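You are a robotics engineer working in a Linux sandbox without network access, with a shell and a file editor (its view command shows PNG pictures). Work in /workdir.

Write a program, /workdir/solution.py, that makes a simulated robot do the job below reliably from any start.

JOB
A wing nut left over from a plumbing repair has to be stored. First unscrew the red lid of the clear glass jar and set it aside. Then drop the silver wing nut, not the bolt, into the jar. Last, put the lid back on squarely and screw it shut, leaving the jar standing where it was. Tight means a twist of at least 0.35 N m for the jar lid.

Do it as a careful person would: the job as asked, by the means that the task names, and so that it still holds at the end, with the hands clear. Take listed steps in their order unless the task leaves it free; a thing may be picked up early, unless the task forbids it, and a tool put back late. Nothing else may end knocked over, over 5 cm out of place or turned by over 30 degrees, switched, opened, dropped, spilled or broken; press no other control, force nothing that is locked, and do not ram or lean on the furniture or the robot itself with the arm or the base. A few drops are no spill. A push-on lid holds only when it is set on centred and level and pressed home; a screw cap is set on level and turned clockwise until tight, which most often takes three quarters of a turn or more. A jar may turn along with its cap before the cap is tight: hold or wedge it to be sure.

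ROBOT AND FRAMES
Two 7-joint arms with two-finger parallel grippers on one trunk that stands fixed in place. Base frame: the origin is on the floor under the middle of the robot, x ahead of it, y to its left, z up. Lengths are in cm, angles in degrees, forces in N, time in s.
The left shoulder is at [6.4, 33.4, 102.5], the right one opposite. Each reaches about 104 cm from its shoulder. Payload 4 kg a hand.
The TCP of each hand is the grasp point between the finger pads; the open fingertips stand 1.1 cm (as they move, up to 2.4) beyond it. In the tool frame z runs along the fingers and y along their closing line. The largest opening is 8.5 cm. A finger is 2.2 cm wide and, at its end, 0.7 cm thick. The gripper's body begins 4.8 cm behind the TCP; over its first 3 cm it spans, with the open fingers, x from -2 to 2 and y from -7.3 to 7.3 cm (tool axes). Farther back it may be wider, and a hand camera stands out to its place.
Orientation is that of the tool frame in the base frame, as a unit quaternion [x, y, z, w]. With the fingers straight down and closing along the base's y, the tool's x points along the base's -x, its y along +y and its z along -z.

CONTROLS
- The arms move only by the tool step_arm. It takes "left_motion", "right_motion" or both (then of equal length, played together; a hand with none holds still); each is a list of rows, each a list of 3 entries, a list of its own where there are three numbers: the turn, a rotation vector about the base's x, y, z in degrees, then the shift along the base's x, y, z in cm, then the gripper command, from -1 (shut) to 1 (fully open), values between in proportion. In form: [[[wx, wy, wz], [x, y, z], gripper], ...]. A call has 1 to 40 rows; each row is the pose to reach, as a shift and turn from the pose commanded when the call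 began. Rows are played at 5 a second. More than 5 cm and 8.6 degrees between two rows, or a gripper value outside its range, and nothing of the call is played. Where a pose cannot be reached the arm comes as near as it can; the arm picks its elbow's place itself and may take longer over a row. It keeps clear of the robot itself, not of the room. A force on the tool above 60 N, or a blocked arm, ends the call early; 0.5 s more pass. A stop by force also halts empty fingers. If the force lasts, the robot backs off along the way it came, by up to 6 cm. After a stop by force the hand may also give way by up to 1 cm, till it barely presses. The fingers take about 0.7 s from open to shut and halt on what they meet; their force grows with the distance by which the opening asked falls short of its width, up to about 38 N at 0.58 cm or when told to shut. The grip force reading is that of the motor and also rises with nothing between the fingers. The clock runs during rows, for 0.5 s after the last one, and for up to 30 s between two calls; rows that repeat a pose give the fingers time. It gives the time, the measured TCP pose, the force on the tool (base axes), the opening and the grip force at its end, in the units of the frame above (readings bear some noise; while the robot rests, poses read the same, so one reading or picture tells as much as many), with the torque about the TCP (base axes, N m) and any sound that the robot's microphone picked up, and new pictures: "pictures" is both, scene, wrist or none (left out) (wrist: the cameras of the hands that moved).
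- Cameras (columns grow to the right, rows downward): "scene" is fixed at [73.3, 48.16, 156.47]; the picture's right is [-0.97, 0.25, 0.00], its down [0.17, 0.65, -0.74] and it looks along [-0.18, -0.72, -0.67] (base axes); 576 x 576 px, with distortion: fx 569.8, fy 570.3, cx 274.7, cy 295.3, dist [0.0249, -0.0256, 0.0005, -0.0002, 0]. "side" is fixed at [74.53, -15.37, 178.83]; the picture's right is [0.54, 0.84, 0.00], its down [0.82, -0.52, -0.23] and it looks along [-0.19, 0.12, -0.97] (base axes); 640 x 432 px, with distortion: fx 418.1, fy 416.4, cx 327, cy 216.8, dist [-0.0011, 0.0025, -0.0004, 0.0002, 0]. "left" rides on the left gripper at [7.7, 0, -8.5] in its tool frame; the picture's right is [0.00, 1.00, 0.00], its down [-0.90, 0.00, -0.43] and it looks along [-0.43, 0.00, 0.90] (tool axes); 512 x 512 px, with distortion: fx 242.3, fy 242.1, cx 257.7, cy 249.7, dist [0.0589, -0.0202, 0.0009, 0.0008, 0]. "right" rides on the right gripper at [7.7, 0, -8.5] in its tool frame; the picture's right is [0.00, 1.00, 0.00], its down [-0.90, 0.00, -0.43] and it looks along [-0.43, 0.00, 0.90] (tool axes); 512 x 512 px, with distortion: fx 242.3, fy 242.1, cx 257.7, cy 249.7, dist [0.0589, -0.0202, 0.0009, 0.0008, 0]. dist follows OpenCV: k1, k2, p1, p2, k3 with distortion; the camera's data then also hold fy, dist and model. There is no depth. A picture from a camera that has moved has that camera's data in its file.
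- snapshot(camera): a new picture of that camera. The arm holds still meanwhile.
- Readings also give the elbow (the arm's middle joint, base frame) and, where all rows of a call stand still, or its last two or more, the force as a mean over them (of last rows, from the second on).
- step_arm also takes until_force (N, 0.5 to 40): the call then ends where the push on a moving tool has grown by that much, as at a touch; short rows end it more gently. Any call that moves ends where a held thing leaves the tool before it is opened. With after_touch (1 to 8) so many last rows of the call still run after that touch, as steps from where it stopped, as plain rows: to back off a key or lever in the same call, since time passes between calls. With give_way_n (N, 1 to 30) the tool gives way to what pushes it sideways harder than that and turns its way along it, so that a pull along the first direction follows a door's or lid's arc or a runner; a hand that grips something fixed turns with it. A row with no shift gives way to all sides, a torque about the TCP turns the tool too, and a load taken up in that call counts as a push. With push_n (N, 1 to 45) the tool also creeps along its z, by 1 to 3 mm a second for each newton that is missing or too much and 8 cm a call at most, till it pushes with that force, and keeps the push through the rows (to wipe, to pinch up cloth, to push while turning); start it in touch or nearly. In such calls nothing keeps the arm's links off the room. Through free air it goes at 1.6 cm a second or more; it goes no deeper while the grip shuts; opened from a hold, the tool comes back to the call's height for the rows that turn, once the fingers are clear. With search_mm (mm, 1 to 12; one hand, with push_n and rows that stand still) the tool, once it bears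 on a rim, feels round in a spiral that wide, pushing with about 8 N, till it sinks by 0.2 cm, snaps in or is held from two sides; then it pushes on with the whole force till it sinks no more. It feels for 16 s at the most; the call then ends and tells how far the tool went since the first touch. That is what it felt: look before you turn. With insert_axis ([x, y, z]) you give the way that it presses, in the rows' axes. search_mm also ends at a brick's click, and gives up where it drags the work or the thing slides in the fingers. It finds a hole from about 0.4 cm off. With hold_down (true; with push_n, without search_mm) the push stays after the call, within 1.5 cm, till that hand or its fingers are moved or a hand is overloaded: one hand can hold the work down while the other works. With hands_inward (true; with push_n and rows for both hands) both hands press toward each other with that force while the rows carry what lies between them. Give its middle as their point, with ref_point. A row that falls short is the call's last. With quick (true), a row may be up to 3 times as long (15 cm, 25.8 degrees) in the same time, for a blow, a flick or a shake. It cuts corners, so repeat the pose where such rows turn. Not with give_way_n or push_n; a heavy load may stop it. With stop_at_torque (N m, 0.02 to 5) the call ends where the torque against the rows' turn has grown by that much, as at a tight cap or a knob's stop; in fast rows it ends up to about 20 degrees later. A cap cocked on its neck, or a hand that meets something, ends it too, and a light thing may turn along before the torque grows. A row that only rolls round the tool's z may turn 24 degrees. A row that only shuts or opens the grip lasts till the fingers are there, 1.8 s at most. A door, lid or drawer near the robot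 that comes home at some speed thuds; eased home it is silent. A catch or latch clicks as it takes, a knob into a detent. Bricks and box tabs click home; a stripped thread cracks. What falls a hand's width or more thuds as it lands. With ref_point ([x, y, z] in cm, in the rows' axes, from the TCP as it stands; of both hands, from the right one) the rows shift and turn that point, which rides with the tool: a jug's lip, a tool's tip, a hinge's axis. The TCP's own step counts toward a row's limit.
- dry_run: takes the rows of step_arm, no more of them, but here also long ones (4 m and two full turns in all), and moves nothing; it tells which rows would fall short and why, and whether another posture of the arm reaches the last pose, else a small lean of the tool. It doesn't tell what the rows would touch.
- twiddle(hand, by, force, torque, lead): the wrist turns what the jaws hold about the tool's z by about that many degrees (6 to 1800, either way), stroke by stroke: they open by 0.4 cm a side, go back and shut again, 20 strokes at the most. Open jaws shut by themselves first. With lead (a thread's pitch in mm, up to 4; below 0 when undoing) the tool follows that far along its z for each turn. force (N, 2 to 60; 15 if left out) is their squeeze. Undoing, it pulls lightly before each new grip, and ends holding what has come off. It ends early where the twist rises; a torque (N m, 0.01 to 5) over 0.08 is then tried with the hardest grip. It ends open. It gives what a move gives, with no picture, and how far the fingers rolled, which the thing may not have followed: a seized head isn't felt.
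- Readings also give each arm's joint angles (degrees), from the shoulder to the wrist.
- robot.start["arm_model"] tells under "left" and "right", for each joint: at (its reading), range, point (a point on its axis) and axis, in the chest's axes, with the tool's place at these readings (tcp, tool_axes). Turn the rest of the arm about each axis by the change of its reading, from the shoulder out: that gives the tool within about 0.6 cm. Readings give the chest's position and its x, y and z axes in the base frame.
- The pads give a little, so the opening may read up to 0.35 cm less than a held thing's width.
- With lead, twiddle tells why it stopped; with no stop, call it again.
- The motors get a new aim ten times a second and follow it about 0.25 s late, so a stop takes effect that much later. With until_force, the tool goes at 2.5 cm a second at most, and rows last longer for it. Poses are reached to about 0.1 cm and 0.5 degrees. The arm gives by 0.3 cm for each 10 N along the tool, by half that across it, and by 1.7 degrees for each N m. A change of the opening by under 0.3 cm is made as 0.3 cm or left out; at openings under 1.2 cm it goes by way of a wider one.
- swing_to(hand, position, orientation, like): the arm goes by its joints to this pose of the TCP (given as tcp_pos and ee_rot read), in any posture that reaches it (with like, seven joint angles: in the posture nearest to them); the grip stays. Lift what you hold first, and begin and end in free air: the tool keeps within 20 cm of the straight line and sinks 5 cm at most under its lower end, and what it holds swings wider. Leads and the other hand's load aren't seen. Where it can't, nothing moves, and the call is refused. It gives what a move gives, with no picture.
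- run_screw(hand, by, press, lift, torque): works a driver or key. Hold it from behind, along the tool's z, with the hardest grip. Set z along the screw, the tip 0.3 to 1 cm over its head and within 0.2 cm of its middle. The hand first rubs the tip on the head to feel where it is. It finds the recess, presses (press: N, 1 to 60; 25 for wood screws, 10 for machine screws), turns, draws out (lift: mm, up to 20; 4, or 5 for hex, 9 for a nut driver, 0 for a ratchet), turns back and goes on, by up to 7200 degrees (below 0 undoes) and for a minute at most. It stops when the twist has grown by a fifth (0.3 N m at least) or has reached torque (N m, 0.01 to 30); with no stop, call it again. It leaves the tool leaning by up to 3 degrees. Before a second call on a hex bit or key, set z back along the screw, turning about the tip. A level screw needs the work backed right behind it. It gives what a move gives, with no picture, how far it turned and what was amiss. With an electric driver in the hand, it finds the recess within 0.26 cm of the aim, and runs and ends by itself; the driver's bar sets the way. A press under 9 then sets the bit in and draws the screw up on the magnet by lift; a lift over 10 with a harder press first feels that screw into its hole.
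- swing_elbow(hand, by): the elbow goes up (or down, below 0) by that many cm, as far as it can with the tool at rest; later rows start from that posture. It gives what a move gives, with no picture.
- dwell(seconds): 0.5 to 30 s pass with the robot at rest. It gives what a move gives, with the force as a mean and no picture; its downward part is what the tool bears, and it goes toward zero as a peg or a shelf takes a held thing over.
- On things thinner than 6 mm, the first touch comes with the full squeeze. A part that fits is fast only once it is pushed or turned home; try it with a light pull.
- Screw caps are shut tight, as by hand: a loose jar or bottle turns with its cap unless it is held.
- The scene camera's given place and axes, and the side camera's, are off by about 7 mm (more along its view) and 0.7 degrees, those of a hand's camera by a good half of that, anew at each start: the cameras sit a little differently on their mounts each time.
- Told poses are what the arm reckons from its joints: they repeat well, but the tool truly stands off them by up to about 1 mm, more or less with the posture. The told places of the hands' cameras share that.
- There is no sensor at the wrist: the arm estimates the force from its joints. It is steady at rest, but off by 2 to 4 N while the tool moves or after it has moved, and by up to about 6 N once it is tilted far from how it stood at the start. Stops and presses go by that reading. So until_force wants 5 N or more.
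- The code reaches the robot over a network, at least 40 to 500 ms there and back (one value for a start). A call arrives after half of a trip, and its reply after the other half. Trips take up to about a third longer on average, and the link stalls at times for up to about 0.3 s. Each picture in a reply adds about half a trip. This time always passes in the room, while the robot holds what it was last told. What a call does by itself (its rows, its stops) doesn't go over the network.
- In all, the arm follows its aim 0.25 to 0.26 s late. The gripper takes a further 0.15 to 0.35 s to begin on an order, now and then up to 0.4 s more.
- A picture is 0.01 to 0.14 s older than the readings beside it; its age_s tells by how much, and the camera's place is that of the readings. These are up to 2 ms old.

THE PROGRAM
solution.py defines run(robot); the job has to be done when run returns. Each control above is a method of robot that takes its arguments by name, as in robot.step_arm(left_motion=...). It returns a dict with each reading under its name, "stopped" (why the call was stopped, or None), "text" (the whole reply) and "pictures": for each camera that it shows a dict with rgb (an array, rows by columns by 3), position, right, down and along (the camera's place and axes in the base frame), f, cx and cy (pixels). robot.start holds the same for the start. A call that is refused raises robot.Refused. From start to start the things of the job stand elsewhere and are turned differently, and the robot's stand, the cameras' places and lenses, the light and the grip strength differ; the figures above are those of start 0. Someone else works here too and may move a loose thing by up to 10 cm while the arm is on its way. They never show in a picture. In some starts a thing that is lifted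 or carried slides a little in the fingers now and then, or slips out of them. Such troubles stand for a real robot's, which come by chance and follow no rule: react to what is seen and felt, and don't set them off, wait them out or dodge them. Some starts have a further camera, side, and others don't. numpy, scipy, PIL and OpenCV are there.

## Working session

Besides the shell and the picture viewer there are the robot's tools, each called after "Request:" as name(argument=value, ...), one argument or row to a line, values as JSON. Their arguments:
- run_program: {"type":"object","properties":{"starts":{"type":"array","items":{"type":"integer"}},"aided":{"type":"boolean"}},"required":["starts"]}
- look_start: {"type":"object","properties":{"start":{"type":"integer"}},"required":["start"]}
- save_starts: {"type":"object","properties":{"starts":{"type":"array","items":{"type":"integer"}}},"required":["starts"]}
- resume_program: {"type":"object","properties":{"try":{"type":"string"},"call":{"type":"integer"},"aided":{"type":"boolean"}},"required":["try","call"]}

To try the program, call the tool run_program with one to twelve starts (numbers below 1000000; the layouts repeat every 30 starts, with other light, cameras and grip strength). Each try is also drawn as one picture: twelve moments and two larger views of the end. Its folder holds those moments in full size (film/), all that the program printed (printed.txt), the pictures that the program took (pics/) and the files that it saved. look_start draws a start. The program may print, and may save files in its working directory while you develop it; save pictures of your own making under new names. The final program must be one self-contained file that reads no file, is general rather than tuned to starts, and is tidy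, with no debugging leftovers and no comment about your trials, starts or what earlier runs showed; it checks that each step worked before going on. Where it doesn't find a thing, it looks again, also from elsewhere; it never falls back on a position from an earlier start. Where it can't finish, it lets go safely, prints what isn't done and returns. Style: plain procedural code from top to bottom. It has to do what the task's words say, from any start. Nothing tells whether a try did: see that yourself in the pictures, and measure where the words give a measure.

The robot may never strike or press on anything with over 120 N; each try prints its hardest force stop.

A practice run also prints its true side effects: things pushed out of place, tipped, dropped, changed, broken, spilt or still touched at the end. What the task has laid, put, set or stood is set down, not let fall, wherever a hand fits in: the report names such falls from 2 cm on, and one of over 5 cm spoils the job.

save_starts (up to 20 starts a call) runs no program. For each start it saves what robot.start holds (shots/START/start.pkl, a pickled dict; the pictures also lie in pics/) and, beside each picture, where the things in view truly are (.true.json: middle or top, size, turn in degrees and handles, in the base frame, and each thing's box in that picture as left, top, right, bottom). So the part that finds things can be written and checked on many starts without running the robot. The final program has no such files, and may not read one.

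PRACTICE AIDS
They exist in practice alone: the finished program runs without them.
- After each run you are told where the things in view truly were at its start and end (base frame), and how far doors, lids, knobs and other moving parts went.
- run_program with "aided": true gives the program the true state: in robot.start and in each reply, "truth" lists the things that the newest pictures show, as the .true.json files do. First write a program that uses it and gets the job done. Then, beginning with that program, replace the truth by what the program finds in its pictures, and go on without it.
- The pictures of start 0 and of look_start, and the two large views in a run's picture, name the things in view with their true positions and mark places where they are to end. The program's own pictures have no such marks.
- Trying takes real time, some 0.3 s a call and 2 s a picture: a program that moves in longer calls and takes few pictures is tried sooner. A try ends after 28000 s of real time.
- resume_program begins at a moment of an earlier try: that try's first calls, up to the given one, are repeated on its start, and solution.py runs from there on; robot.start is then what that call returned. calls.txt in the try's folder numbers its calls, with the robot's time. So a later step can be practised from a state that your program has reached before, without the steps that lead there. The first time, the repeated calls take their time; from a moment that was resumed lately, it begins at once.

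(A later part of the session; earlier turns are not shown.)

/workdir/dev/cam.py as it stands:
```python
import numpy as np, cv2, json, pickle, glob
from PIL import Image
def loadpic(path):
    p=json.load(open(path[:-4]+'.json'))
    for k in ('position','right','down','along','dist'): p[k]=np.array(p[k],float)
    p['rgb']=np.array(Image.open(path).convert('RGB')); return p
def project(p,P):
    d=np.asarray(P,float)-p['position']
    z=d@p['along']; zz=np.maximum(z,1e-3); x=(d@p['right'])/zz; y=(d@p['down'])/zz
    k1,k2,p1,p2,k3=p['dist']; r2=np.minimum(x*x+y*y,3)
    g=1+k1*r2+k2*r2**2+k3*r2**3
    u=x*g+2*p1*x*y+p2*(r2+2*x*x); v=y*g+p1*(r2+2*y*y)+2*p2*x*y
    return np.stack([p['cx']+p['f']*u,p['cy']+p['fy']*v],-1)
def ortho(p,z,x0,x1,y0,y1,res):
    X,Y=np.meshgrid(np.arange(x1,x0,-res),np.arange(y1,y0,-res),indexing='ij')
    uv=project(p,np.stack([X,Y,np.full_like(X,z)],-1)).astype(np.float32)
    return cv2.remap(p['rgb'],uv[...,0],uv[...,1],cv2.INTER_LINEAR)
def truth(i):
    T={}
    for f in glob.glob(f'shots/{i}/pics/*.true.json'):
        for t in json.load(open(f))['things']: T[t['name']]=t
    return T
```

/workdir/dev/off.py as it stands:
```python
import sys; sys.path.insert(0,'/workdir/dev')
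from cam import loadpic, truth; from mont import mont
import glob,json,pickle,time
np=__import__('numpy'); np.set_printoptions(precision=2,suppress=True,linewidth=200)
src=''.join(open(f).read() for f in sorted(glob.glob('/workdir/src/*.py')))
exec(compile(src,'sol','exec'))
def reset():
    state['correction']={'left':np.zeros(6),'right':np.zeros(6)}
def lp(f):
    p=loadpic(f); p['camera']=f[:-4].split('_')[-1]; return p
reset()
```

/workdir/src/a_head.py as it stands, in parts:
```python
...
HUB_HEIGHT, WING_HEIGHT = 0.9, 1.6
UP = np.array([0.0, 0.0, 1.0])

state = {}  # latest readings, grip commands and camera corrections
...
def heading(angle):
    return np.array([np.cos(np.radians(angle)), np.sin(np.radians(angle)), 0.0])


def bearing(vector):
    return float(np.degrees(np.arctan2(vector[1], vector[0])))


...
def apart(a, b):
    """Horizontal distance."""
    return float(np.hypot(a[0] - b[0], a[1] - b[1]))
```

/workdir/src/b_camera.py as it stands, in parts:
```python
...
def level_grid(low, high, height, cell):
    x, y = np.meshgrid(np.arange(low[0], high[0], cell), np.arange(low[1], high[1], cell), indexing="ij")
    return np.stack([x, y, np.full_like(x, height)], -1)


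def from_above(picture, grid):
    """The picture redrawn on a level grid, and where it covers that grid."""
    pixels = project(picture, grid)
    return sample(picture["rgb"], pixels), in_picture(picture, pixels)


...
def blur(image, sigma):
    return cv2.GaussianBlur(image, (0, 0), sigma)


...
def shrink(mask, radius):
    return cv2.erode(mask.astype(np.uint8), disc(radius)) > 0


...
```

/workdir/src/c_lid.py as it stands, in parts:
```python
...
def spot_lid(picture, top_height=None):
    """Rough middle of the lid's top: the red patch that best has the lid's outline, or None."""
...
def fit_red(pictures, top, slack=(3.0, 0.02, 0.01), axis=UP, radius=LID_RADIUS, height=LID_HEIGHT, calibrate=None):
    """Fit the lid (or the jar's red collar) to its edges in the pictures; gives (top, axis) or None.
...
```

```bash
cd /workdir; cat > dev/t3.py <<'E'
exec(open('dev/off.py').read())
ims=[]
for i in range(12):
    for k in (3,):
        p=lp(f'runs/010_start{i}/pics/00{k}_left.png')
        g=level_grid((30,-60),(115,45),80,.4)
        im,ok=from_above(p,g)
        f=blur(im.astype(np.float32),1)+4
        L=np.log(f)
        a=L[...,0]-L[...,1]; b=L[...,1]-L[...,2]
        hue=np.degrees(np.arctan2(a,b))
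        v=np.dstack([np.clip((hue)*4,0,255),np.clip(np.hypot(a,b)*300,0,255),f.mean(-1)]).astype(np.uint8)
        ims.append(np.hstack([im*ok[...,None],v[...,[0,0,0]]*ok[...,None]])[::-1,::-1])
cv2.imwrite('dev/m.png',np.vstack([np.hstack(ims[k:k+3]) for k in range(0,12,3)])[...,::-1])
E
python3 dev/t3.py
```

```text
(no output)
```

View /workdir/dev/m.png

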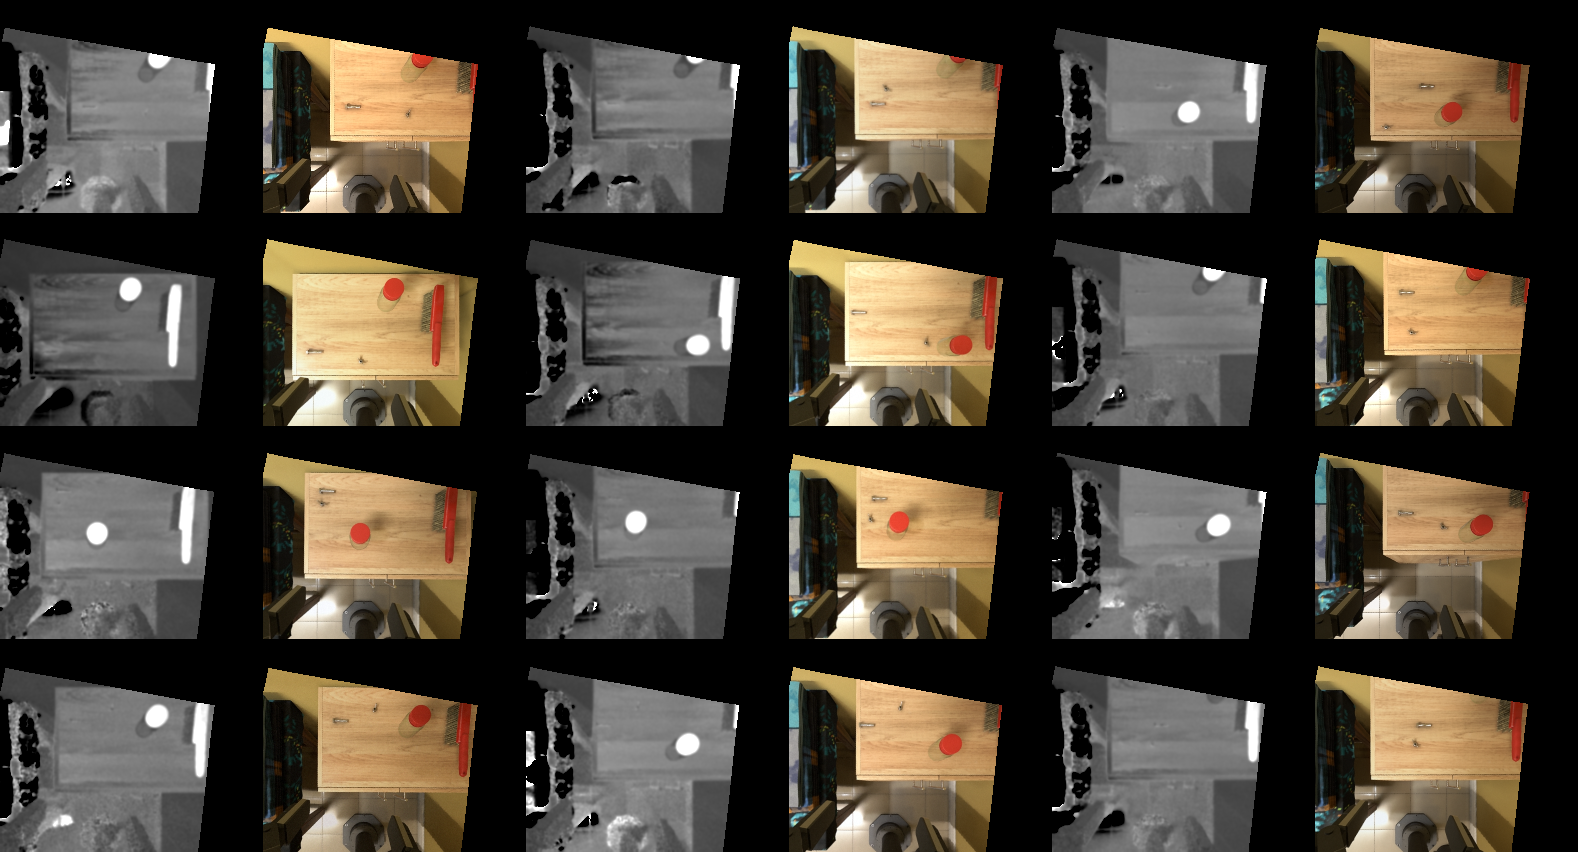

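```bash
cd /workdir; cat > dev/build.sh <<'E'
#!/bin/bash
# usage: build.sh [dev_main.py]   (no argument: the final program)
cd /workdir
if [ "$1" = final ]; then cat src/*.py | grep -v '# DEV' > solution.py
elif [ -n "$1" ]; then cat src/*.py "$1" > solution.py
else cat src/*.py > solution.py; fi
python3 -m py_compile solution.py && wc -l solution.py
E
chmod +x dev/build.sh
cat > src/f_move.py <<'E'
# ---------------------------------------------------------------- moving

def frame(azimuth, tilt, roll=0.0):
    """Tool orientation: fingers leaning from straight down towards the azimuth, camera on the upper side."""
    return Rotation.from_euler("ZYZ", [azimuth, 180 - tilt, 180 + roll], degrees=True)


def pose(hand):
    reading = state["reading"]
    return np.array(reading[hand + "_tcp_pos"], float), Rotation.from_quat(reading[hand + "_ee_rot"])


def opening(hand):
    return state["reading"][hand + "_opening"]


def look(robot, hand):
    return dict(robot.snapshot(camera=hand)["pictures"][hand], camera=hand)


def play(robot, hand, rows, **options):
    state["reading"] = robot.step_arm(**{hand + "_motion": rows}, **options)
    return state["reading"]["stopped"]


def move(robot, hand, position=None, rotation=None, step=3.0, turn=8.0, **options):
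    """Go straight to a pose; gives why the arm was stopped on the way, or None."""
    start, start_rotation = pose(hand)
    shift = np.zeros(3) if position is None else position - start
    spin = np.zeros(3) if rotation is None else (rotation * start_rotation.inv()).as_rotvec(degrees=True)
    count = int(np.clip(np.ceil(max(np.linalg.norm(shift) / step, np.linalg.norm(spin) / turn)), 1, 40))
    rows = [[(spin * part).tolist(), (shift * part).tolist(), state["grip"][hand]]
            for part in np.arange(1, count + 1) / count]
    return play(robot, hand, rows, **options)


def set_fingers(robot, hand, width):
    state["grip"][hand] = float(np.clip(2 * width / FULL_OPENING - 1, -1, 1))
    play(robot, hand, [[[0, 0, 0], [0, 0, 0], state["grip"][hand]]] * 2)
    return opening(hand)


def swing(robot, hand, position, rotation, like):
    state["reading"] = robot.swing_to(hand=hand, position=np.asarray(position, float).tolist(),
                                      orientation=rotation.as_quat().tolist(), like=like)


E
sed -i 's/^UP = np.array(\[0.0, 0.0, 1.0\])/FULL_OPENING = 8.5\nUP = np.array([0.0, 0.0, 1.0])/' src/a_head.py
cat > dev/m_collect.py <<'E'
def run(robot):
    state.update(reading=robot.start, grip={'left':1.,'right':1.}, correction={'left':np.zeros(6),'right':np.zeros(6)})
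    swing(robot,'left',[56,4,112],frame(-8,38),[32,16,0,74,9,55,-24])
    r=robot.snapshot(camera='left')
    T={t['name']:t for t in robot.start['truth']+r['truth']}
    move(robot,'left',np.array([62,8,106.]),frame(0,20)); r=robot.snapshot(camera='left')
    T.update({t['name']:t for t in r['truth']})
    nut=np.array(T['wing nut']['centre']); jar=np.array(T['glass jar']['centre'])
    d=nut-[6.4,33.4,0]; az=bearing(d); dist=np.hypot(*d[:2])
    for k,(da,h) in enumerate(((0,14),(0,8),(35,6))):
        for tilt in range(20,70,5):
            R=frame(az+da,tilt); p=np.array([nut[0],nut[1],80+h])-heading(az+da)*(7.7*np.cos(np.radians(tilt))-8.5*np.sin(np.radians(tilt)))*.7
            if np.linalg.norm(p-R.apply([0,0,30.9])-[6.4,33.4,102.5])<70.5: break
        if apart(nut,jar)<13 and h<14: p[2]=94
        s=move(robot,'left',p,R); robot.snapshot(camera='left')
        if s or np.linalg.norm(pose('left')[0]-p)>.4: print('short',k,s,pose('left')[0]-p)
    print({k:(t.get('centre')[:2],t.get('yaw')) for k,t in T.items() if k in('bolt','hand brush')})
E
dev/build.sh dev/m_collect.py; python3 - <<'E'
exec(open('/workdir/dev/off.py').read())
import lib
print(max((frame(a,t,r)*lib.frame(a,t,r).inv()).magnitude() for a,t,r in((10,20,30),(-50,78,0),(0,0,0))))
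E
```

```text
314 solution.py
2.3724523730670963e-16
```

Request:
run_program(
  starts=[0,1,2,3,4,5,6,7,8,9],
  aided=true,
)

```text
start 0: the program ran to its end; ended at 19 s after 10 calls; force stops 0; side effects: none; picture: runs/011_start0/film.png
truly, at the start (base frame, cm): glass jar middle [85.2, -13.6, 84.9], turned 163.0 degrees; wing nut middle [69.1, -12.9, 81.0], turned 167.0 degrees; parts jar top [85.2, -13.6, 80.4], turned 163.0 degrees
truly, at the end (base frame, cm): glass jar middle [85.2, -13.6, 84.9], turned 163.0 degrees; wing nut middle [69.1, -12.9, 81.0], turned 167.0 degrees; parts jar top [85.2, -13.6, 80.4], turned 163.0 degrees; jar lid middle [85.2, -13.6, 89.4], turned 162.0 degrees; bolt middle [71.8, 9.0, 80.9], turned -90.0 degrees; hand brush middle [78.7, -35.0, 83.9], turned -5.0 degrees; left low cupboard door middle [59.6, 1.4, 44.1], turned to 0.0 degrees (shut 0.0, open 108.0)
truly, parts that move: left low cupboard door turns from 0 (shut) to 108 (open) degrees: 0 at the start, 0 to 0 on the way, 0 at the end
{'bolt': ([71.8, 9.0], -90.0)}

start 1: the program ran to its end; ended at 17 s after 10 calls; force stops 0; side effects: none; picture: runs/011_start1/film.png
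truly, at the start (base frame, cm): glass jar middle [86.1, -18.0, 84.9], turned 78.0 degrees; wing nut middle [78.4, 5.5, 81.0], turned -133.0 degrees; parts jar top [86.1, -18.0, 80.4], turned 78.0 degrees
truly, at the end (base frame, cm): glass jar middle [86.1, -18.0, 84.9], turned 78.0 degrees; wing nut middle [78.4, 5.5, 81.0], turned -133.0 degrees; parts jar top [86.1, -18.0, 80.4], turned 78.0 degrees; bolt middle [72.4, 9.0, 80.9], turned -90.0 degrees; jar lid middle [86.1, -18.0, 89.4], turned 78.0 degrees; hand brush middle [78.7, -35.0, 83.9], turned -5.0 degrees; left low cupboard door middle [59.6, 1.4, 44.1], turned to 0.0 degrees (shut 0.0, open 108.0)
truly, parts that move: left low cupboard door turns from 0 (shut) to 108 (open) degrees: 0 at the start, 0 to 0 on the way, 0 at the end
{'bolt': ([72.4, 9.0], -90.0)}

start 2: the program ran to its end; ended at 21 s after 10 calls; force stops 0; side effects: none; picture: runs/011_start2/film.png
truly, at the start (base frame, cm): glass jar middle [67.5, -6.2, 84.9], turned 1.0 degrees; wing nut middle [63.9, 16.5, 81.0], turned -101.0 degrees; parts jar top [67.5, -6.2, 80.4], turned 1.0 degrees; jar lid middle [67.5, -6.2, 89.4], turned 1.0 degrees
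truly, at the end (base frame, cm): glass jar middle [67.5, -6.2, 84.9], turned 1.0 degrees; wing nut middle [63.9, 16.5, 81.0], turned -101.0 degrees; parts jar top [67.5, -6.2, 80.4], turned 1.0 degrees; jar lid middle [67.5, -6.2, 89.4], turned 1.0 degrees; bolt middle [80.0, 0.6, 80.9], turned -90.0 degrees; left low cupboard door middle [59.6, 6.4, 44.1], turned to 0.0 degrees (shut 0.0, open 108.0)
truly, parts that move: left low cupboard door turns from 0 (shut) to 108 (open) degrees: 0 at the start, 0 to 0 on the way, 0 at the end
{'bolt': ([80.0, 0.6], -90.0)}

start 3: the program ran to its end; ended at 17 s after 10 calls; force stops 0; side effects: none; picture: runs/011_start3/film.png
truly, at the start (base frame, cm): glass jar middle [79.0, -3.9, 84.9], turned -143.0 degrees; wing nut middle [56.1, 6.0, 81.0], turned 41.0 degrees; parts jar top [79.0, -3.9, 80.4], turned -143.0 degrees; bolt middle [59.7, 24.0, 80.9], turned -90.0 degrees
truly, at the end (base frame, cm): glass jar middle [79.0, -3.9, 84.9], turned -143.0 degrees; wing nut middle [56.4, 0.8, 81.0], turned 20.0 degrees; parts jar top [79.0, -3.9, 80.4], turned -143.0 degrees; bolt middle [59.7, 24.0, 80.9], turned -90.0 degrees; jar lid middle [79.0, -3.9, 89.4], turned -143.0 degrees; hand brush middle [68.7, -20.0, 83.9], turned -5.0 degrees; left low cupboard door middle [49.6, 16.4, 44.1], turned to 0.0 degrees (shut 0.0, open 108.0)
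truly, parts that move: left low cupboard door turns from 0 (shut) to 108 (open) degrees: 0 at the start, 0 to 0 on the way, 0 at the end
{'bolt': ([59.7, 24.0], -90.0), 'hand brush': ([68.7, -20.0], -5.0)}

start 4: the program ran to its end; ended at 18 s after 10 calls; force stops 0; side effects: none; picture: runs/011_start4/film.png
truly, at the start (base frame, cm): glass jar middle [61.2, -17.4, 84.9], turned 57.0 degrees; wing nut middle [63.0, -9.7, 81.0], turned -157.0 degrees; parts jar top [61.2, -17.4, 80.4], turned 57.0 degrees; jar lid middle [61.2, -17.4, 89.4], turned 57.0 degrees
truly, at the end (base frame, cm): glass jar middle [61.2, -17.4, 84.9], turned 57.0 degrees; wing nut middle [63.0, -9.7, 81.0], turned -157.0 degrees; parts jar top [61.2, -17.4, 80.4], turned 57.0 degrees; jar lid middle [61.2, -17.4, 89.4], turned 57.0 degrees; hand brush middle [73.7, -30.0, 83.9], turned -5.0 degrees; bolt middle [75.0, 17.4, 80.9], turned -90.0 degrees
{'bolt': ([75.0, 17.4], -90.0)}

start 5: the program ran to its end; ended at 21 s after 10 calls; force stops 0; side effects: none; picture: runs/011_start5/film.png
truly, at the start (base frame, cm): glass jar middle [85.5, -13.9, 84.9], turned -118.0 degrees; wing nut middle [67.4, 6.9, 81.0], turned -115.0 degrees; parts jar top [85.5, -13.9, 80.4], turned -118.0 degrees
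truly, at the end (base frame, cm): glass jar middle [85.5, -13.9, 84.9], turned -118.0 degrees; wing nut middle [67.4, 6.9, 81.0], turned -115.0 degrees; parts jar top [85.5, -13.9, 80.4], turned -118.0 degrees; bolt middle [83.1, 9.0, 80.9], turned -90.0 degrees; jar lid middle [85.5, -13.9, 89.4], turned -118.0 degrees; left low cupboard door middle [59.6, 1.4, 44.1], turned to 0.0 degrees (shut 0.0, open 108.0)
truly, parts that move: tube light switch rocker turns from -7 (shut) to 7 (open) degrees: 7 at the start, 7 to 7 on the way, 7 at the end; left low cupboard door turns from 0 (shut) to 108 (open) degrees: 0 at the start, 0 to 0 on the way, 0 at the end
{'bolt': ([83.1, 9.0], -90.0)}

start 6: the program ran to its end; ended at 17 s after 10 calls; force stops 0; side effects: none; picture: runs/011_start6/film.png
truly, at the start (base frame, cm): glass jar middle [68.7, 6.1, 84.9], turned 170.0 degrees; wing nut middle [83.0, 20.9, 81.0], turned -116.0 degrees; parts jar top [68.7, 6.1, 80.4], turned 170.0 degrees; jar lid middle [68.7, 6.1, 89.4], turned 170.0 degrees; hand brush middle [73.7, -25.0, 83.9], turned -5.0 degrees
truly, at the end (base frame, cm): glass jar middle [68.7, 6.1, 84.9], turned 170.0 degrees; wing nut middle [83.0, 20.9, 81.0], turned -116.0 degrees; parts jar top [68.7, 6.1, 80.4], turned 170.0 degrees; bolt middle [87.9, 19.0, 80.9], turned -90.0 degrees; jar lid middle [68.7, 6.1, 89.4], turned 170.0 degrees; hand brush middle [73.7, -25.0, 83.9], turned -5.0 degrees
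truly, parts that move: tube light switch rocker turns from -7 (shut) to 7 (open) degrees: 7 at the start, 7 to 7 on the way, 7 at the end
{'hand brush': ([73.7, -25.0], -5.0), 'bolt': ([87.9, 19.0], -90.0)}

start 7: the program ran to its end; ended at 20 s after 10 calls; force stops 0; side effects: none; picture: runs/011_start7/film.png
truly, at the start (base frame, cm): glass jar middle [72.8, 2.4, 84.9], turned 139.0 degrees; wing nut middle [77.7, 12.4, 81.0], turned -156.0 degrees; parts jar top [72.8, 2.4, 80.4], turned 139.0 degrees; jar lid middle [72.8, 2.4, 89.4], turned 139.0 degrees
truly, at the end (base frame, cm): glass jar middle [72.8, 2.4, 84.9], turned 139.0 degrees; wing nut middle [77.7, 12.4, 81.0], turned -156.0 degrees; parts jar top [72.8, 2.4, 80.4], turned 139.0 degrees; jar lid middle [72.8, 2.4, 89.4], turned 139.0 degrees; bolt middle [85.7, 9.0, 80.9], turned -90.0 degrees
{'bolt': ([85.7, 9.0], -90.0)}

start 8: the program ran to its end; ended at 17 s after 10 calls; force stops 0; side effects: none; picture: runs/011_start8/film.png
truly, at the start (base frame, cm): glass jar middle [71.9, -15.7, 84.9], turned -130.0 degrees; wing nut middle [74.6, -6.0, 81.0], turned 49.0 degrees; parts jar top [71.9, -15.7, 80.4], turned -130.0 degrees
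truly, at the end (base frame, cm): glass jar middle [71.9, -15.7, 84.9], turned -130.0 degrees; wing nut middle [74.6, -6.0, 81.0], turned 49.0 degrees; parts jar top [71.9, -15.7, 80.4], turned -130.0 degrees; jar lid middle [71.9, -15.7, 89.4], turned -130.0 degrees; bolt middle [80.1, 9.0, 80.9], turned -90.0 degrees; hand brush middle [83.7, -35.0, 83.9], turned -5.0 degrees
{'bolt': ([80.1, 9.0], -90.0)}

start 9: the program ran to its end; ended at 23 s after 10 calls; force stops 0; side effects: none; picture: runs/011_start9/film.png
truly, at the start (base frame, cm): glass jar middle [78.8, -12.6, 84.9], turned 2.0 degrees; wing nut middle [86.5, 0.4, 81.0], turned 162.0 degrees; parts jar top [78.8, -12.6, 80.4], turned 2.0 degrees
truly, at the end (base frame, cm): glass jar middle [78.8, -12.6, 84.9], turned 2.0 degrees; wing nut middle [86.5, 0.4, 81.0], turned 162.0 degrees; parts jar top [78.8, -12.6, 80.4], turned 2.0 degrees; bolt middle [81.8, 14.0, 80.9], turned -90.0 degrees; jar lid middle [78.8, -12.6, 89.4], turned 2.0 degrees; hand brush middle [73.7, -30.0, 83.9], turned -5.0 degrees
{'bolt': ([81.8, 14.0], -90.0)}
```

Request:
run_program(
  starts=[10,11,12,13,14,15,16,17,18,19],
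  aided=true,
)

```text
start 10: the program ran to its end; ended at 21 s after 10 calls; force stops 0; side effects: none; picture: runs/012_start10/film.png
truly, at the start (base frame, cm): glass jar middle [69.6, -13.9, 84.9], turned 51.0 degrees; wing nut middle [87.0, 0.5, 81.0], turned -14.0 degrees; parts jar top [69.6, -13.9, 80.4], turned 51.0 degrees
truly, at the end (base frame, cm): glass jar middle [69.6, -13.9, 84.9], turned 51.0 degrees; wing nut middle [87.0, 0.5, 81.0], turned -14.0 degrees; parts jar top [69.6, -13.9, 80.4], turned 51.0 degrees; bolt middle [80.0, 13.8, 80.9], turned -90.0 degrees; jar lid middle [69.6, -13.9, 89.4], turned 51.0 degrees; hand brush middle [78.7, -35.0, 83.9], turned -5.0 degrees
{'bolt': ([80.0, 13.8], -90.0)}

start 11: the program ran to its end; ended at 17 s after 10 calls; force stops 0; side effects: none; picture: runs/012_start11/film.png
truly, at the start (base frame, cm): glass jar middle [92.2, -20.1, 84.9], turned -97.0 degrees; wing nut middle [72.6, 5.2, 81.0], turned 38.0 degrees; parts jar top [92.2, -20.1, 80.4], turned -97.0 degrees
truly, at the end (base frame, cm): glass jar middle [92.2, -20.1, 84.9], turned -97.0 degrees; wing nut middle [72.6, 5.2, 81.0], turned 38.0 degrees; parts jar top [92.2, -20.1, 80.4], turned -97.0 degrees; bolt middle [80.0, 1.8, 80.9], turned -90.0 degrees; jar lid middle [92.2, -20.1, 89.4], turned -97.0 degrees; hand brush middle [78.7, -30.0, 83.9], turned -5.0 degrees; left low cupboard door middle [59.6, 6.4, 44.1], turned to 0.0 degrees (shut 0.0, open 108.0)
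truly, parts that move: left low cupboard door turns from 0 (shut) to 108 (open) degrees: 0 at the start, 0 to 0 on the way, 0 at the end
{'bolt': ([80.0, 1.8], -90.0)}

start 12: the program ran to its end; ended at 17 s after 10 calls; force stops 0; side effects: none; picture: runs/012_start12/film.png
truly, at the start (base frame, cm): glass jar middle [57.3, -5.2, 84.9], turned 85.0 degrees; wing nut middle [70.7, 10.1, 81.0], turned -75.0 degrees; parts jar top [57.3, -5.2, 80.4], turned 85.0 degrees; jar lid middle [57.3, -5.2, 89.4], turned 85.0 degrees; hand brush middle [58.7, -20.0, 83.9], turned -5.0 degrees
truly, at the end (base frame, cm): glass jar middle [57.3, -5.2, 84.9], turned 85.0 degrees; wing nut middle [70.7, 10.1, 81.0], turned -75.0 degrees; parts jar top [57.3, -5.2, 80.4], turned 85.0 degrees; jar lid middle [57.3, -5.2, 89.4], turned 85.0 degrees; bolt middle [77.8, 24.0, 80.9], turned -90.0 degrees; hand brush middle [58.7, -20.0, 83.9], turned -5.0 degrees
truly, parts that move: tube light switch rocker turns from -7 (shut) to 7 (open) degrees: 7 at the start, 7 to 7 on the way, 7 at the end
{'hand brush': ([58.7, -20.0], -5.0), 'bolt': ([77.8, 24.0], -90.0)}

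start 13: the program ran to its end; ended at 18 s after 10 calls; force stops 0; side effects: none; picture: runs/012_start13/film.png
truly, at the start (base frame, cm): glass jar middle [96.2, -13.3, 84.9], turned -47.0 degrees; wing nut middle [67.8, 13.9, 81.0], turned -124.0 degrees; parts jar top [96.2, -13.3, 80.4], turned -47.0 degrees
truly, at the end (base frame, cm): glass jar middle [96.2, -13.3, 84.9], turned -47.0 degrees; wing nut middle [67.8, 13.9, 81.0], turned -124.0 degrees; parts jar top [96.2, -13.3, 80.4], turned -47.0 degrees; bolt middle [80.0, 0.9, 80.9], turned -90.0 degrees; jar lid middle [96.2, -13.3, 89.4], turned -47.0 degrees; left low cupboard door middle [59.6, 6.4, 44.1], turned to 0.0 degrees (shut 0.0, open 108.0)
truly, parts that move: left low cupboard door turns from 0 (shut) to 108 (open) degrees: 0 at the start, 0 to 0 on the way, 0 at the end
{'bolt': ([80.0, 0.9], -90.0)}

start 14: the program ran to its end; ended at 18 s after 10 calls; force stops 0; side effects: none; picture: runs/012_start14/film.png
truly, at the start (base frame, cm): glass jar middle [95.6, -15.0, 84.9], turned -69.0 degrees; wing nut middle [70.9, 12.6, 81.0], turned 88.0 degrees; parts jar top [95.6, -15.0, 80.4], turned -69.0 degrees
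truly, at the end (base frame, cm): glass jar middle [95.6, -15.0, 84.9], turned -69.0 degrees; wing nut middle [70.9, 12.6, 81.0], turned 88.0 degrees; parts jar top [95.6, -15.0, 80.4], turned -69.0 degrees; bolt middle [90.0, 14.0, 80.9], turned -90.0 degrees; jar lid middle [95.6, -15.0, 89.4], turned -69.0 degrees; left low cupboard door middle [59.6, 6.4, 44.1], turned to 0.0 degrees (shut 0.0, open 108.0); hand brush middle [78.7, -30.0, 83.9], turned -5.0 degrees
truly, parts that move: left low cupboard door turns from 0 (shut) to 108 (open) degrees: 0 at the start, 0 to 0 on the way, 0 at the end
{'bolt': ([90.0, 14.0], -90.0)}

start 15: the program ran to its end; ended at 19 s after 10 calls; force stops 0; side effects: none; picture: runs/012_start15/film.png
truly, at the start (base frame, cm): glass jar middle [74.8, 1.8, 84.9], turned -89.0 degrees; wing nut middle [58.4, 14.9, 81.0], turned -129.0 degrees; parts jar top [74.8, 1.8, 80.4], turned -89.0 degrees; jar lid middle [74.8, 1.8, 89.4], turned -89.0 degrees
truly, at the end (base frame, cm): glass jar middle [74.8, 1.8, 84.9], turned -89.0 degrees; wing nut middle [59.9, 10.1, 81.0], turned -132.0 degrees; parts jar top [74.8, 1.8, 80.4], turned -89.0 degrees; jar lid middle [74.8, 1.8, 89.4], turned -89.0 degrees; bolt middle [80.9, 9.0, 80.9], turned -90.0 degrees; left low cupboard door middle [54.6, 1.4, 44.1], turned to 0.0 degrees (shut 0.0, open 108.0)
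truly, parts that move: left low cupboard door turns from 0 (shut) to 108 (open) degrees: 0 at the start, 0 to 0 on the way, 0 at the end
{'bolt': ([80.9, 9.0], -90.0)}

start 16: the program ran to its end; ended at 20 s after 10 calls; force stops 0; side effects: none; picture: runs/012_start16/film.png
truly, at the start (base frame, cm): glass jar middle [84.2, -5.9, 84.9], turned 50.0 degrees; wing nut middle [74.9, 6.5, 81.0], turned -49.0 degrees; parts jar top [84.2, -5.9, 80.4], turned 50.0 degrees
truly, at the end (base frame, cm): glass jar middle [84.2, -5.9, 84.9], turned 50.0 degrees; wing nut middle [74.9, 6.5, 81.0], turned -49.0 degrees; parts jar top [84.2, -5.9, 80.4], turned 50.0 degrees; jar lid middle [84.2, -5.9, 89.4], turned 50.0 degrees; bolt middle [92.5, 14.0, 80.9], turned -90.0 degrees; hand brush middle [73.7, -30.0, 83.9], turned -5.0 degrees
{'bolt': ([92.5, 14.0], -90.0)}

start 17: the program ran to its end; ended at 18 s after 10 calls; force stops 0; side effects: none; picture: runs/012_start17/film.png
truly, at the start (base frame, cm): glass jar middle [63.9, -24.4, 84.9], turned -84.0 degrees; wing nut middle [71.3, -5.4, 81.0], turned 48.0 degrees; parts jar top [63.9, -24.4, 80.4], turned -84.0 degrees; jar lid middle [63.9, -24.4, 89.4], turned -84.0 degrees; bolt middle [80.0, 5.1, 80.9], turned -90.0 degrees
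truly, at the end (base frame, cm): glass jar middle [63.9, -24.4, 84.9], turned -84.0 degrees; wing nut middle [64.3, -0.7, 81.0], turned 47.0 degrees; parts jar top [63.9, -24.4, 80.4], turned -84.0 degrees; bolt middle [80.0, 5.1, 80.9], turned -90.0 degrees; jar lid middle [63.9, -24.4, 89.4], turned -84.0 degrees; hand brush middle [78.7, -35.0, 83.9], turned -5.0 degrees; left low cupboard door middle [59.6, 1.4, 44.1], turned to 0.0 degrees (shut 0.0, open 108.0)
truly, parts that move: left low cupboard door turns from 0 (shut) to 108 (open) degrees: 0 at the start, 0 to 0 on the way, 0 at the end
{'bolt': ([80.0, 5.1], -90.0)}

start 18: the program ran to its end; ended at 22 s after 10 calls; force stops 0; side effects: none; picture: runs/012_start18/film.png
truly, at the start (base frame, cm): glass jar middle [81.0, -16.4, 84.9], turned -111.0 degrees; wing nut middle [89.2, 12.0, 81.0], turned -70.0 degrees; parts jar top [81.0, -16.4, 80.4], turned -111.0 degrees
truly, at the end (base frame, cm): glass jar middle [81.0, -16.4, 84.9], turned -111.0 degrees; wing nut middle [89.2, 12.0, 81.0], turned -70.0 degrees; parts jar top [81.0, -16.4, 80.4], turned -111.0 degrees; bolt middle [93.8, 14.0, 80.9], turned -90.0 degrees; jar lid middle [81.0, -16.4, 89.4], turned -111.0 degrees; hand brush middle [78.7, -30.0, 83.9], turned -5.0 degrees
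truly, parts that move: tube light switch rocker turns from -7 (shut) to 7 (open) degrees: 7 at the start, 7 to 7 on the way, 7 at the end
{'bolt': ([93.8, 14.0], -90.0)}

start 19: the program ran to its end; ended at 20 s after 10 calls; force stops 0; side effects: none; picture: runs/012_start19/film.png
truly, at the start (base frame, cm): glass jar middle [91.2, -3.2, 84.9], turned 140.0 degrees; wing nut middle [66.9, 12.8, 81.0], turned -53.0 degrees; parts jar top [91.2, -3.2, 80.4], turned 140.0 degrees
truly, at the end (base frame, cm): glass jar middle [91.2, -3.2, 84.9], turned 140.0 degrees; wing nut middle [66.9, 12.8, 81.0], turned -53.0 degrees; parts jar top [91.2, -3.2, 80.4], turned 140.0 degrees; bolt middle [80.0, -0.1, 80.9], turned -90.0 degrees; jar lid middle [91.2, -3.2, 89.4], turned 140.0 degrees; left low cupboard door middle [59.6, 6.4, 44.1], turned to 0.0 degrees (shut 0.0, open 108.0)
truly, parts that move: left low cupboard door turns from 0 (shut) to 108 (open) degrees: 0 at the start, 0 to 0 on the way, 0 at the end
{'bolt': ([80.0, -0.1], -90.0)}
```

```bash
cd /workdir; ls runs/011_start0/pics | grep png | tr '\n' ' '; cat >> dev/off.py <<'E'
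def rundir(i): return f'/workdir/runs/{"011" if i<10 else "012"}_start{i}'
def views(i): return [lp(f) for f in sorted(glob.glob(rundir(i)+'/pics/*_left.png'))[1:]]
BOLT=[(71.8,9),(72.4,9),(80,.6),(59.7,24),(75,17.4),(83.1,9),(87.9,19),(85.7,9),(80.1,9),(81.8,14),(80,13.8),(80,1.8),(77.8,24),(80,.9),(90,14),(80.9,9),(92.5,14),(80,5.1),(93.8,14),(80,-.1)]
MOVED={3:(56.4,.8,20),15:(59.9,10.1,-132),17:(64.3,-.7,47)}
def nut_truth(i):
    t=truth(i)['wing nut']; return np.array(t['centre'][:2]+[t['yaw']])
E
cat > dev/t3.py <<'E'
exec(open('dev/off.py').read())
rows=[]
for i in range(20):
    V=views(i); ims=[]
    for k in (0,1,2,3,4):
        n=nut_truth(i)
        if i in MOVED and k>=2: n=np.array(MOVED[i])
        g=level_grid(n[:2]-3.9,n[:2]+3.9,81.2,.05)
        im,ok=from_above(V[k],g); im=im.copy()
        for s in (-1,1):
            c=(3.9+s*3*heading(n[2])[:2])/.05; cv2.circle(im,(int(c[1]),int(c[0])),2,(0,0,255),-1)
        ims.append(im[::-1,::-1][:156,:156])
    rows.append(np.hstack(ims))
cv2.imwrite('dev/m.png',np.hstack([np.vstack(rows[:10]),np.vstack(rows[10:])])[...,::-1])
E
python3 dev/t3.py
```

```text
000_left.png 000_right.png 000_scene.png 000_side.png 003_left.png 005_left.png 007_left.png 010_left.png 012_left.png 
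```

View /workdir/dev/m.png

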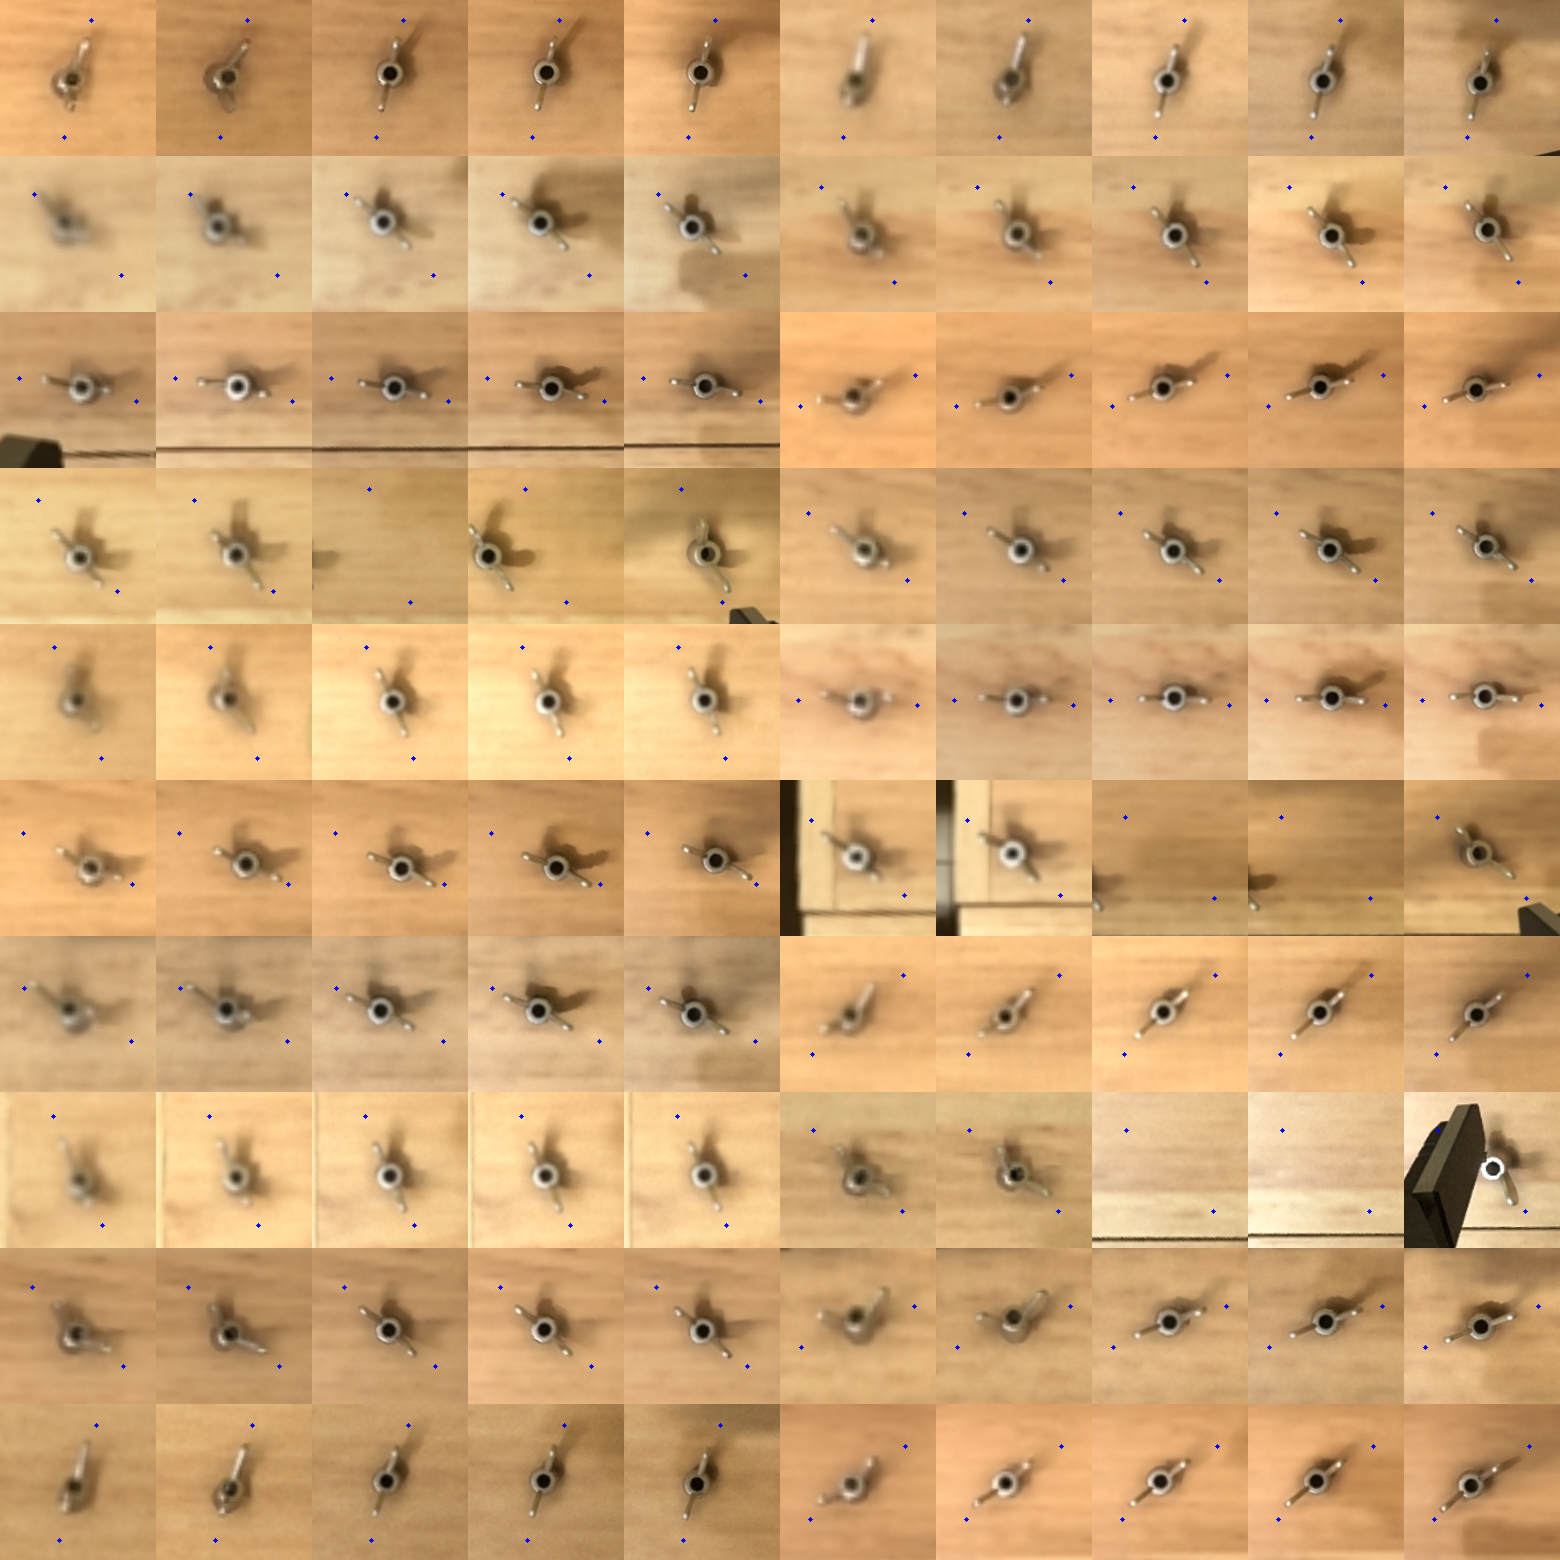

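```bash
cd /workdir; cat > src/d_top.py <<'E'
# ---------------------------------------------------------------- seeing the cabinet's top and what lies on it

def find_top(pictures, foot):
    """Corners (low, high) of the cabinet's top: the rectangle round the jar's foot that has the clearest edges."""
    cell = 0.25
    size = np.round(TOP_SIZE / cell).astype(int)
    grid = level_grid(foot[:2] - TOP_SIZE, foot[:2] + TOP_SIZE, foot[2], cell)
    edges = np.zeros((2,) + grid.shape[:2], np.float32)
    for picture in pictures:
        image, seen = from_above(picture, grid)
        tone = np.log(blur(image.astype(np.float32), 0.8) + 10)
        for way in (0, 1):
            jump = np.abs(np.roll(tone, 2, way) - np.roll(tone, -2, way)).max(-1)
            edges[way] += np.tanh(jump / 0.4) * shrink(seen, 3)
    ends = np.diff(np.cumsum(edges[0], 1)[:, None], axis=1, prepend=0)[:, 0].cumsum(1) * 0 + np.cumsum(edges[0], 1)
    sides = np.cumsum(edges[1], 0)
    ends, sides = ends[:, size[1]:] - ends[:, :-size[1]], sides[size[0]:] - sides[:-size[0]]
    score = ends[:-size[0]] + ends[size[0]:] + sides[:, :-size[1]] + sides[:, size[1]:]
    low = grid[np.unravel_index(score.argmax(), score.shape)][:2]
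    state["top_score"] = score.max() / len(pictures) / (2 * size.sum())  # DEV
    return low, low + TOP_SIZE


E
python3 - <<'E'
import re
s=open('/workdir/src/d_top.py').read()
s=s.replace('''    ends = np.diff(np.cumsum(edges[0], 1)[:, None], axis=1, prepend=0)[:, 0].cumsum(1) * 0 + np.cumsum(edges[0], 1)
    sides = np.cumsum(edges[1], 0)
''','''    ends, sides = np.cumsum(edges[0], 1), np.cumsum(edges[1], 0)
''')
open('/workdir/src/d_top.py','w').write(s)
s=open('/workdir/src/a_head.py').read()
s=s.replace('FULL_OPENING','TOP_SIZE = np.array([42.0, 66.0])\nFULL_OPENING')
open('/workdir/src/a_head.py','w').write(s)
E
cat > dev/t3.py <<'E'
exec(open('dev/off.py').read())
ims=[]
for i in range(20):
    V=views(i)[:2]; T=truth(i); j=np.array(T['glass jar']['centre'])+[0,0,5.2]
    s=[spot_lid(p) for p in V]; P=[p for p,a in zip(V,s) if a is not None]; a=[a for a in s if a is not None][0]
    r=fit_red(P,a,(3,3,.01)); r2=fit_red(P,a,(3,3,.01),calibrate='left'); reset()
    foot=r[0]-10.1*UP
    lo,hi=find_top(V,foot); print(i,len(P),r[0]-j,r2[0]-j,lo[0].round(1),hi[1].round(1),round(float(state['top_score']),2))
    if i in (0,1,4,6,7,8,12,15):
        p=V[1]; g=level_grid(lo,hi,80.7,.17); im,ok=from_above(p,g); f=im.astype(np.float32)+8
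        L=np.log(f.mean(-1)); C=np.log(f[...,0]/f[...,2])
        d=blur(L,7)-blur(L,2); c=blur(C,7)-blur(C,2)
        ims.append(np.hstack([im,np.clip(np.dstack([d*800]*3),0,255),np.clip(np.dstack([c*1500]*3),0,255)])[::-1,::-1][:240,:1150].astype(np.uint8))
cv2.imwrite('dev/m.png',np.vstack(ims)[...,::-1])
E
python3 dev/t3.py
```

```text
0 1 [ 0.34 -0.05 -0.32] [ 0.32 -0.03 -0.3 ] 43.8 41.6 0.55
1 1 [ 1.46  0.14 -0.63] [ 1.43  0.15 -0.61] 45.8 42.4 0.55
2 2 [ 0.12  0.01 -0.2 ] [-0.11 -0.03 -0.08] 58.9 23.3 0.53
3 2 [-0.35 -0.22  0.14] [-0.41  0.4   0.18] 48.2 32.9 0.69
4 1 [ 0.18 -0.07 -0.21] [ 0.17 -0.01 -0.27] 53.9 22.8 0.53
5 1 [ 0.11 -0.73 -0.37] [ 0.09 -0.71 -0.37] 43.9 40.4 0.54
6 2 [0.13 0.42 0.27] [0.23 0.4  0.28] 53.8 28.3 0.56
7 2 [-0.27 -0.1   0.04] [0.04 0.02 0.02] 30.8 40.6 0.49
8 1 [-0.39  0.22  0.24] [-0.43  0.29  0.16] 29.8 37.5 0.47
9 2 [-0.24  0.24  0.09] [-0.07 -0.03  0.12] 53.6 23.1 0.54
10 2 [-0.11  0.08  0.3 ] [0.1  0.27 0.1 ] 58.5 18.2 0.47
11 1 [ 0.45 -0.38 -0.27] [ 0.42 -0.36 -0.26] 58.9 22.8 0.49
12 1 [ 0.13  0.36 -1.42] [ 0.13  0.37 -1.42] 38.7 33.4 0.59
13 1 [ 0.02 -0.71 -0.99] [ 0.   -0.7  -0.99] 58.5 22.7 0.46
14 1 [ 0.68 -0.09 -0.74] [ 0.64 -0.07 -0.73] 59.0 23.2 0.51
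15 2 [ 0.24  0.03 -0.  ] [0.25 0.28 0.04] 33.0 41.3 0.55
16 2 [-0.13  0.48  0.01] [0.09 0.09 0.02] 53.8 23.6 0.54
17 1 [-0.14 -0.52 -0.45] [-0.14 -0.5  -0.44] 58.5 17.8 0.48
18 1 [ 0.32 -0.2   0.33] [ 0.3  -0.19  0.33] 39.6 39.9 0.51
19 1 [ 0.4   0.5  -0.17] [ 0.39  0.51 -0.16] 49.6 44.3 0.5
```

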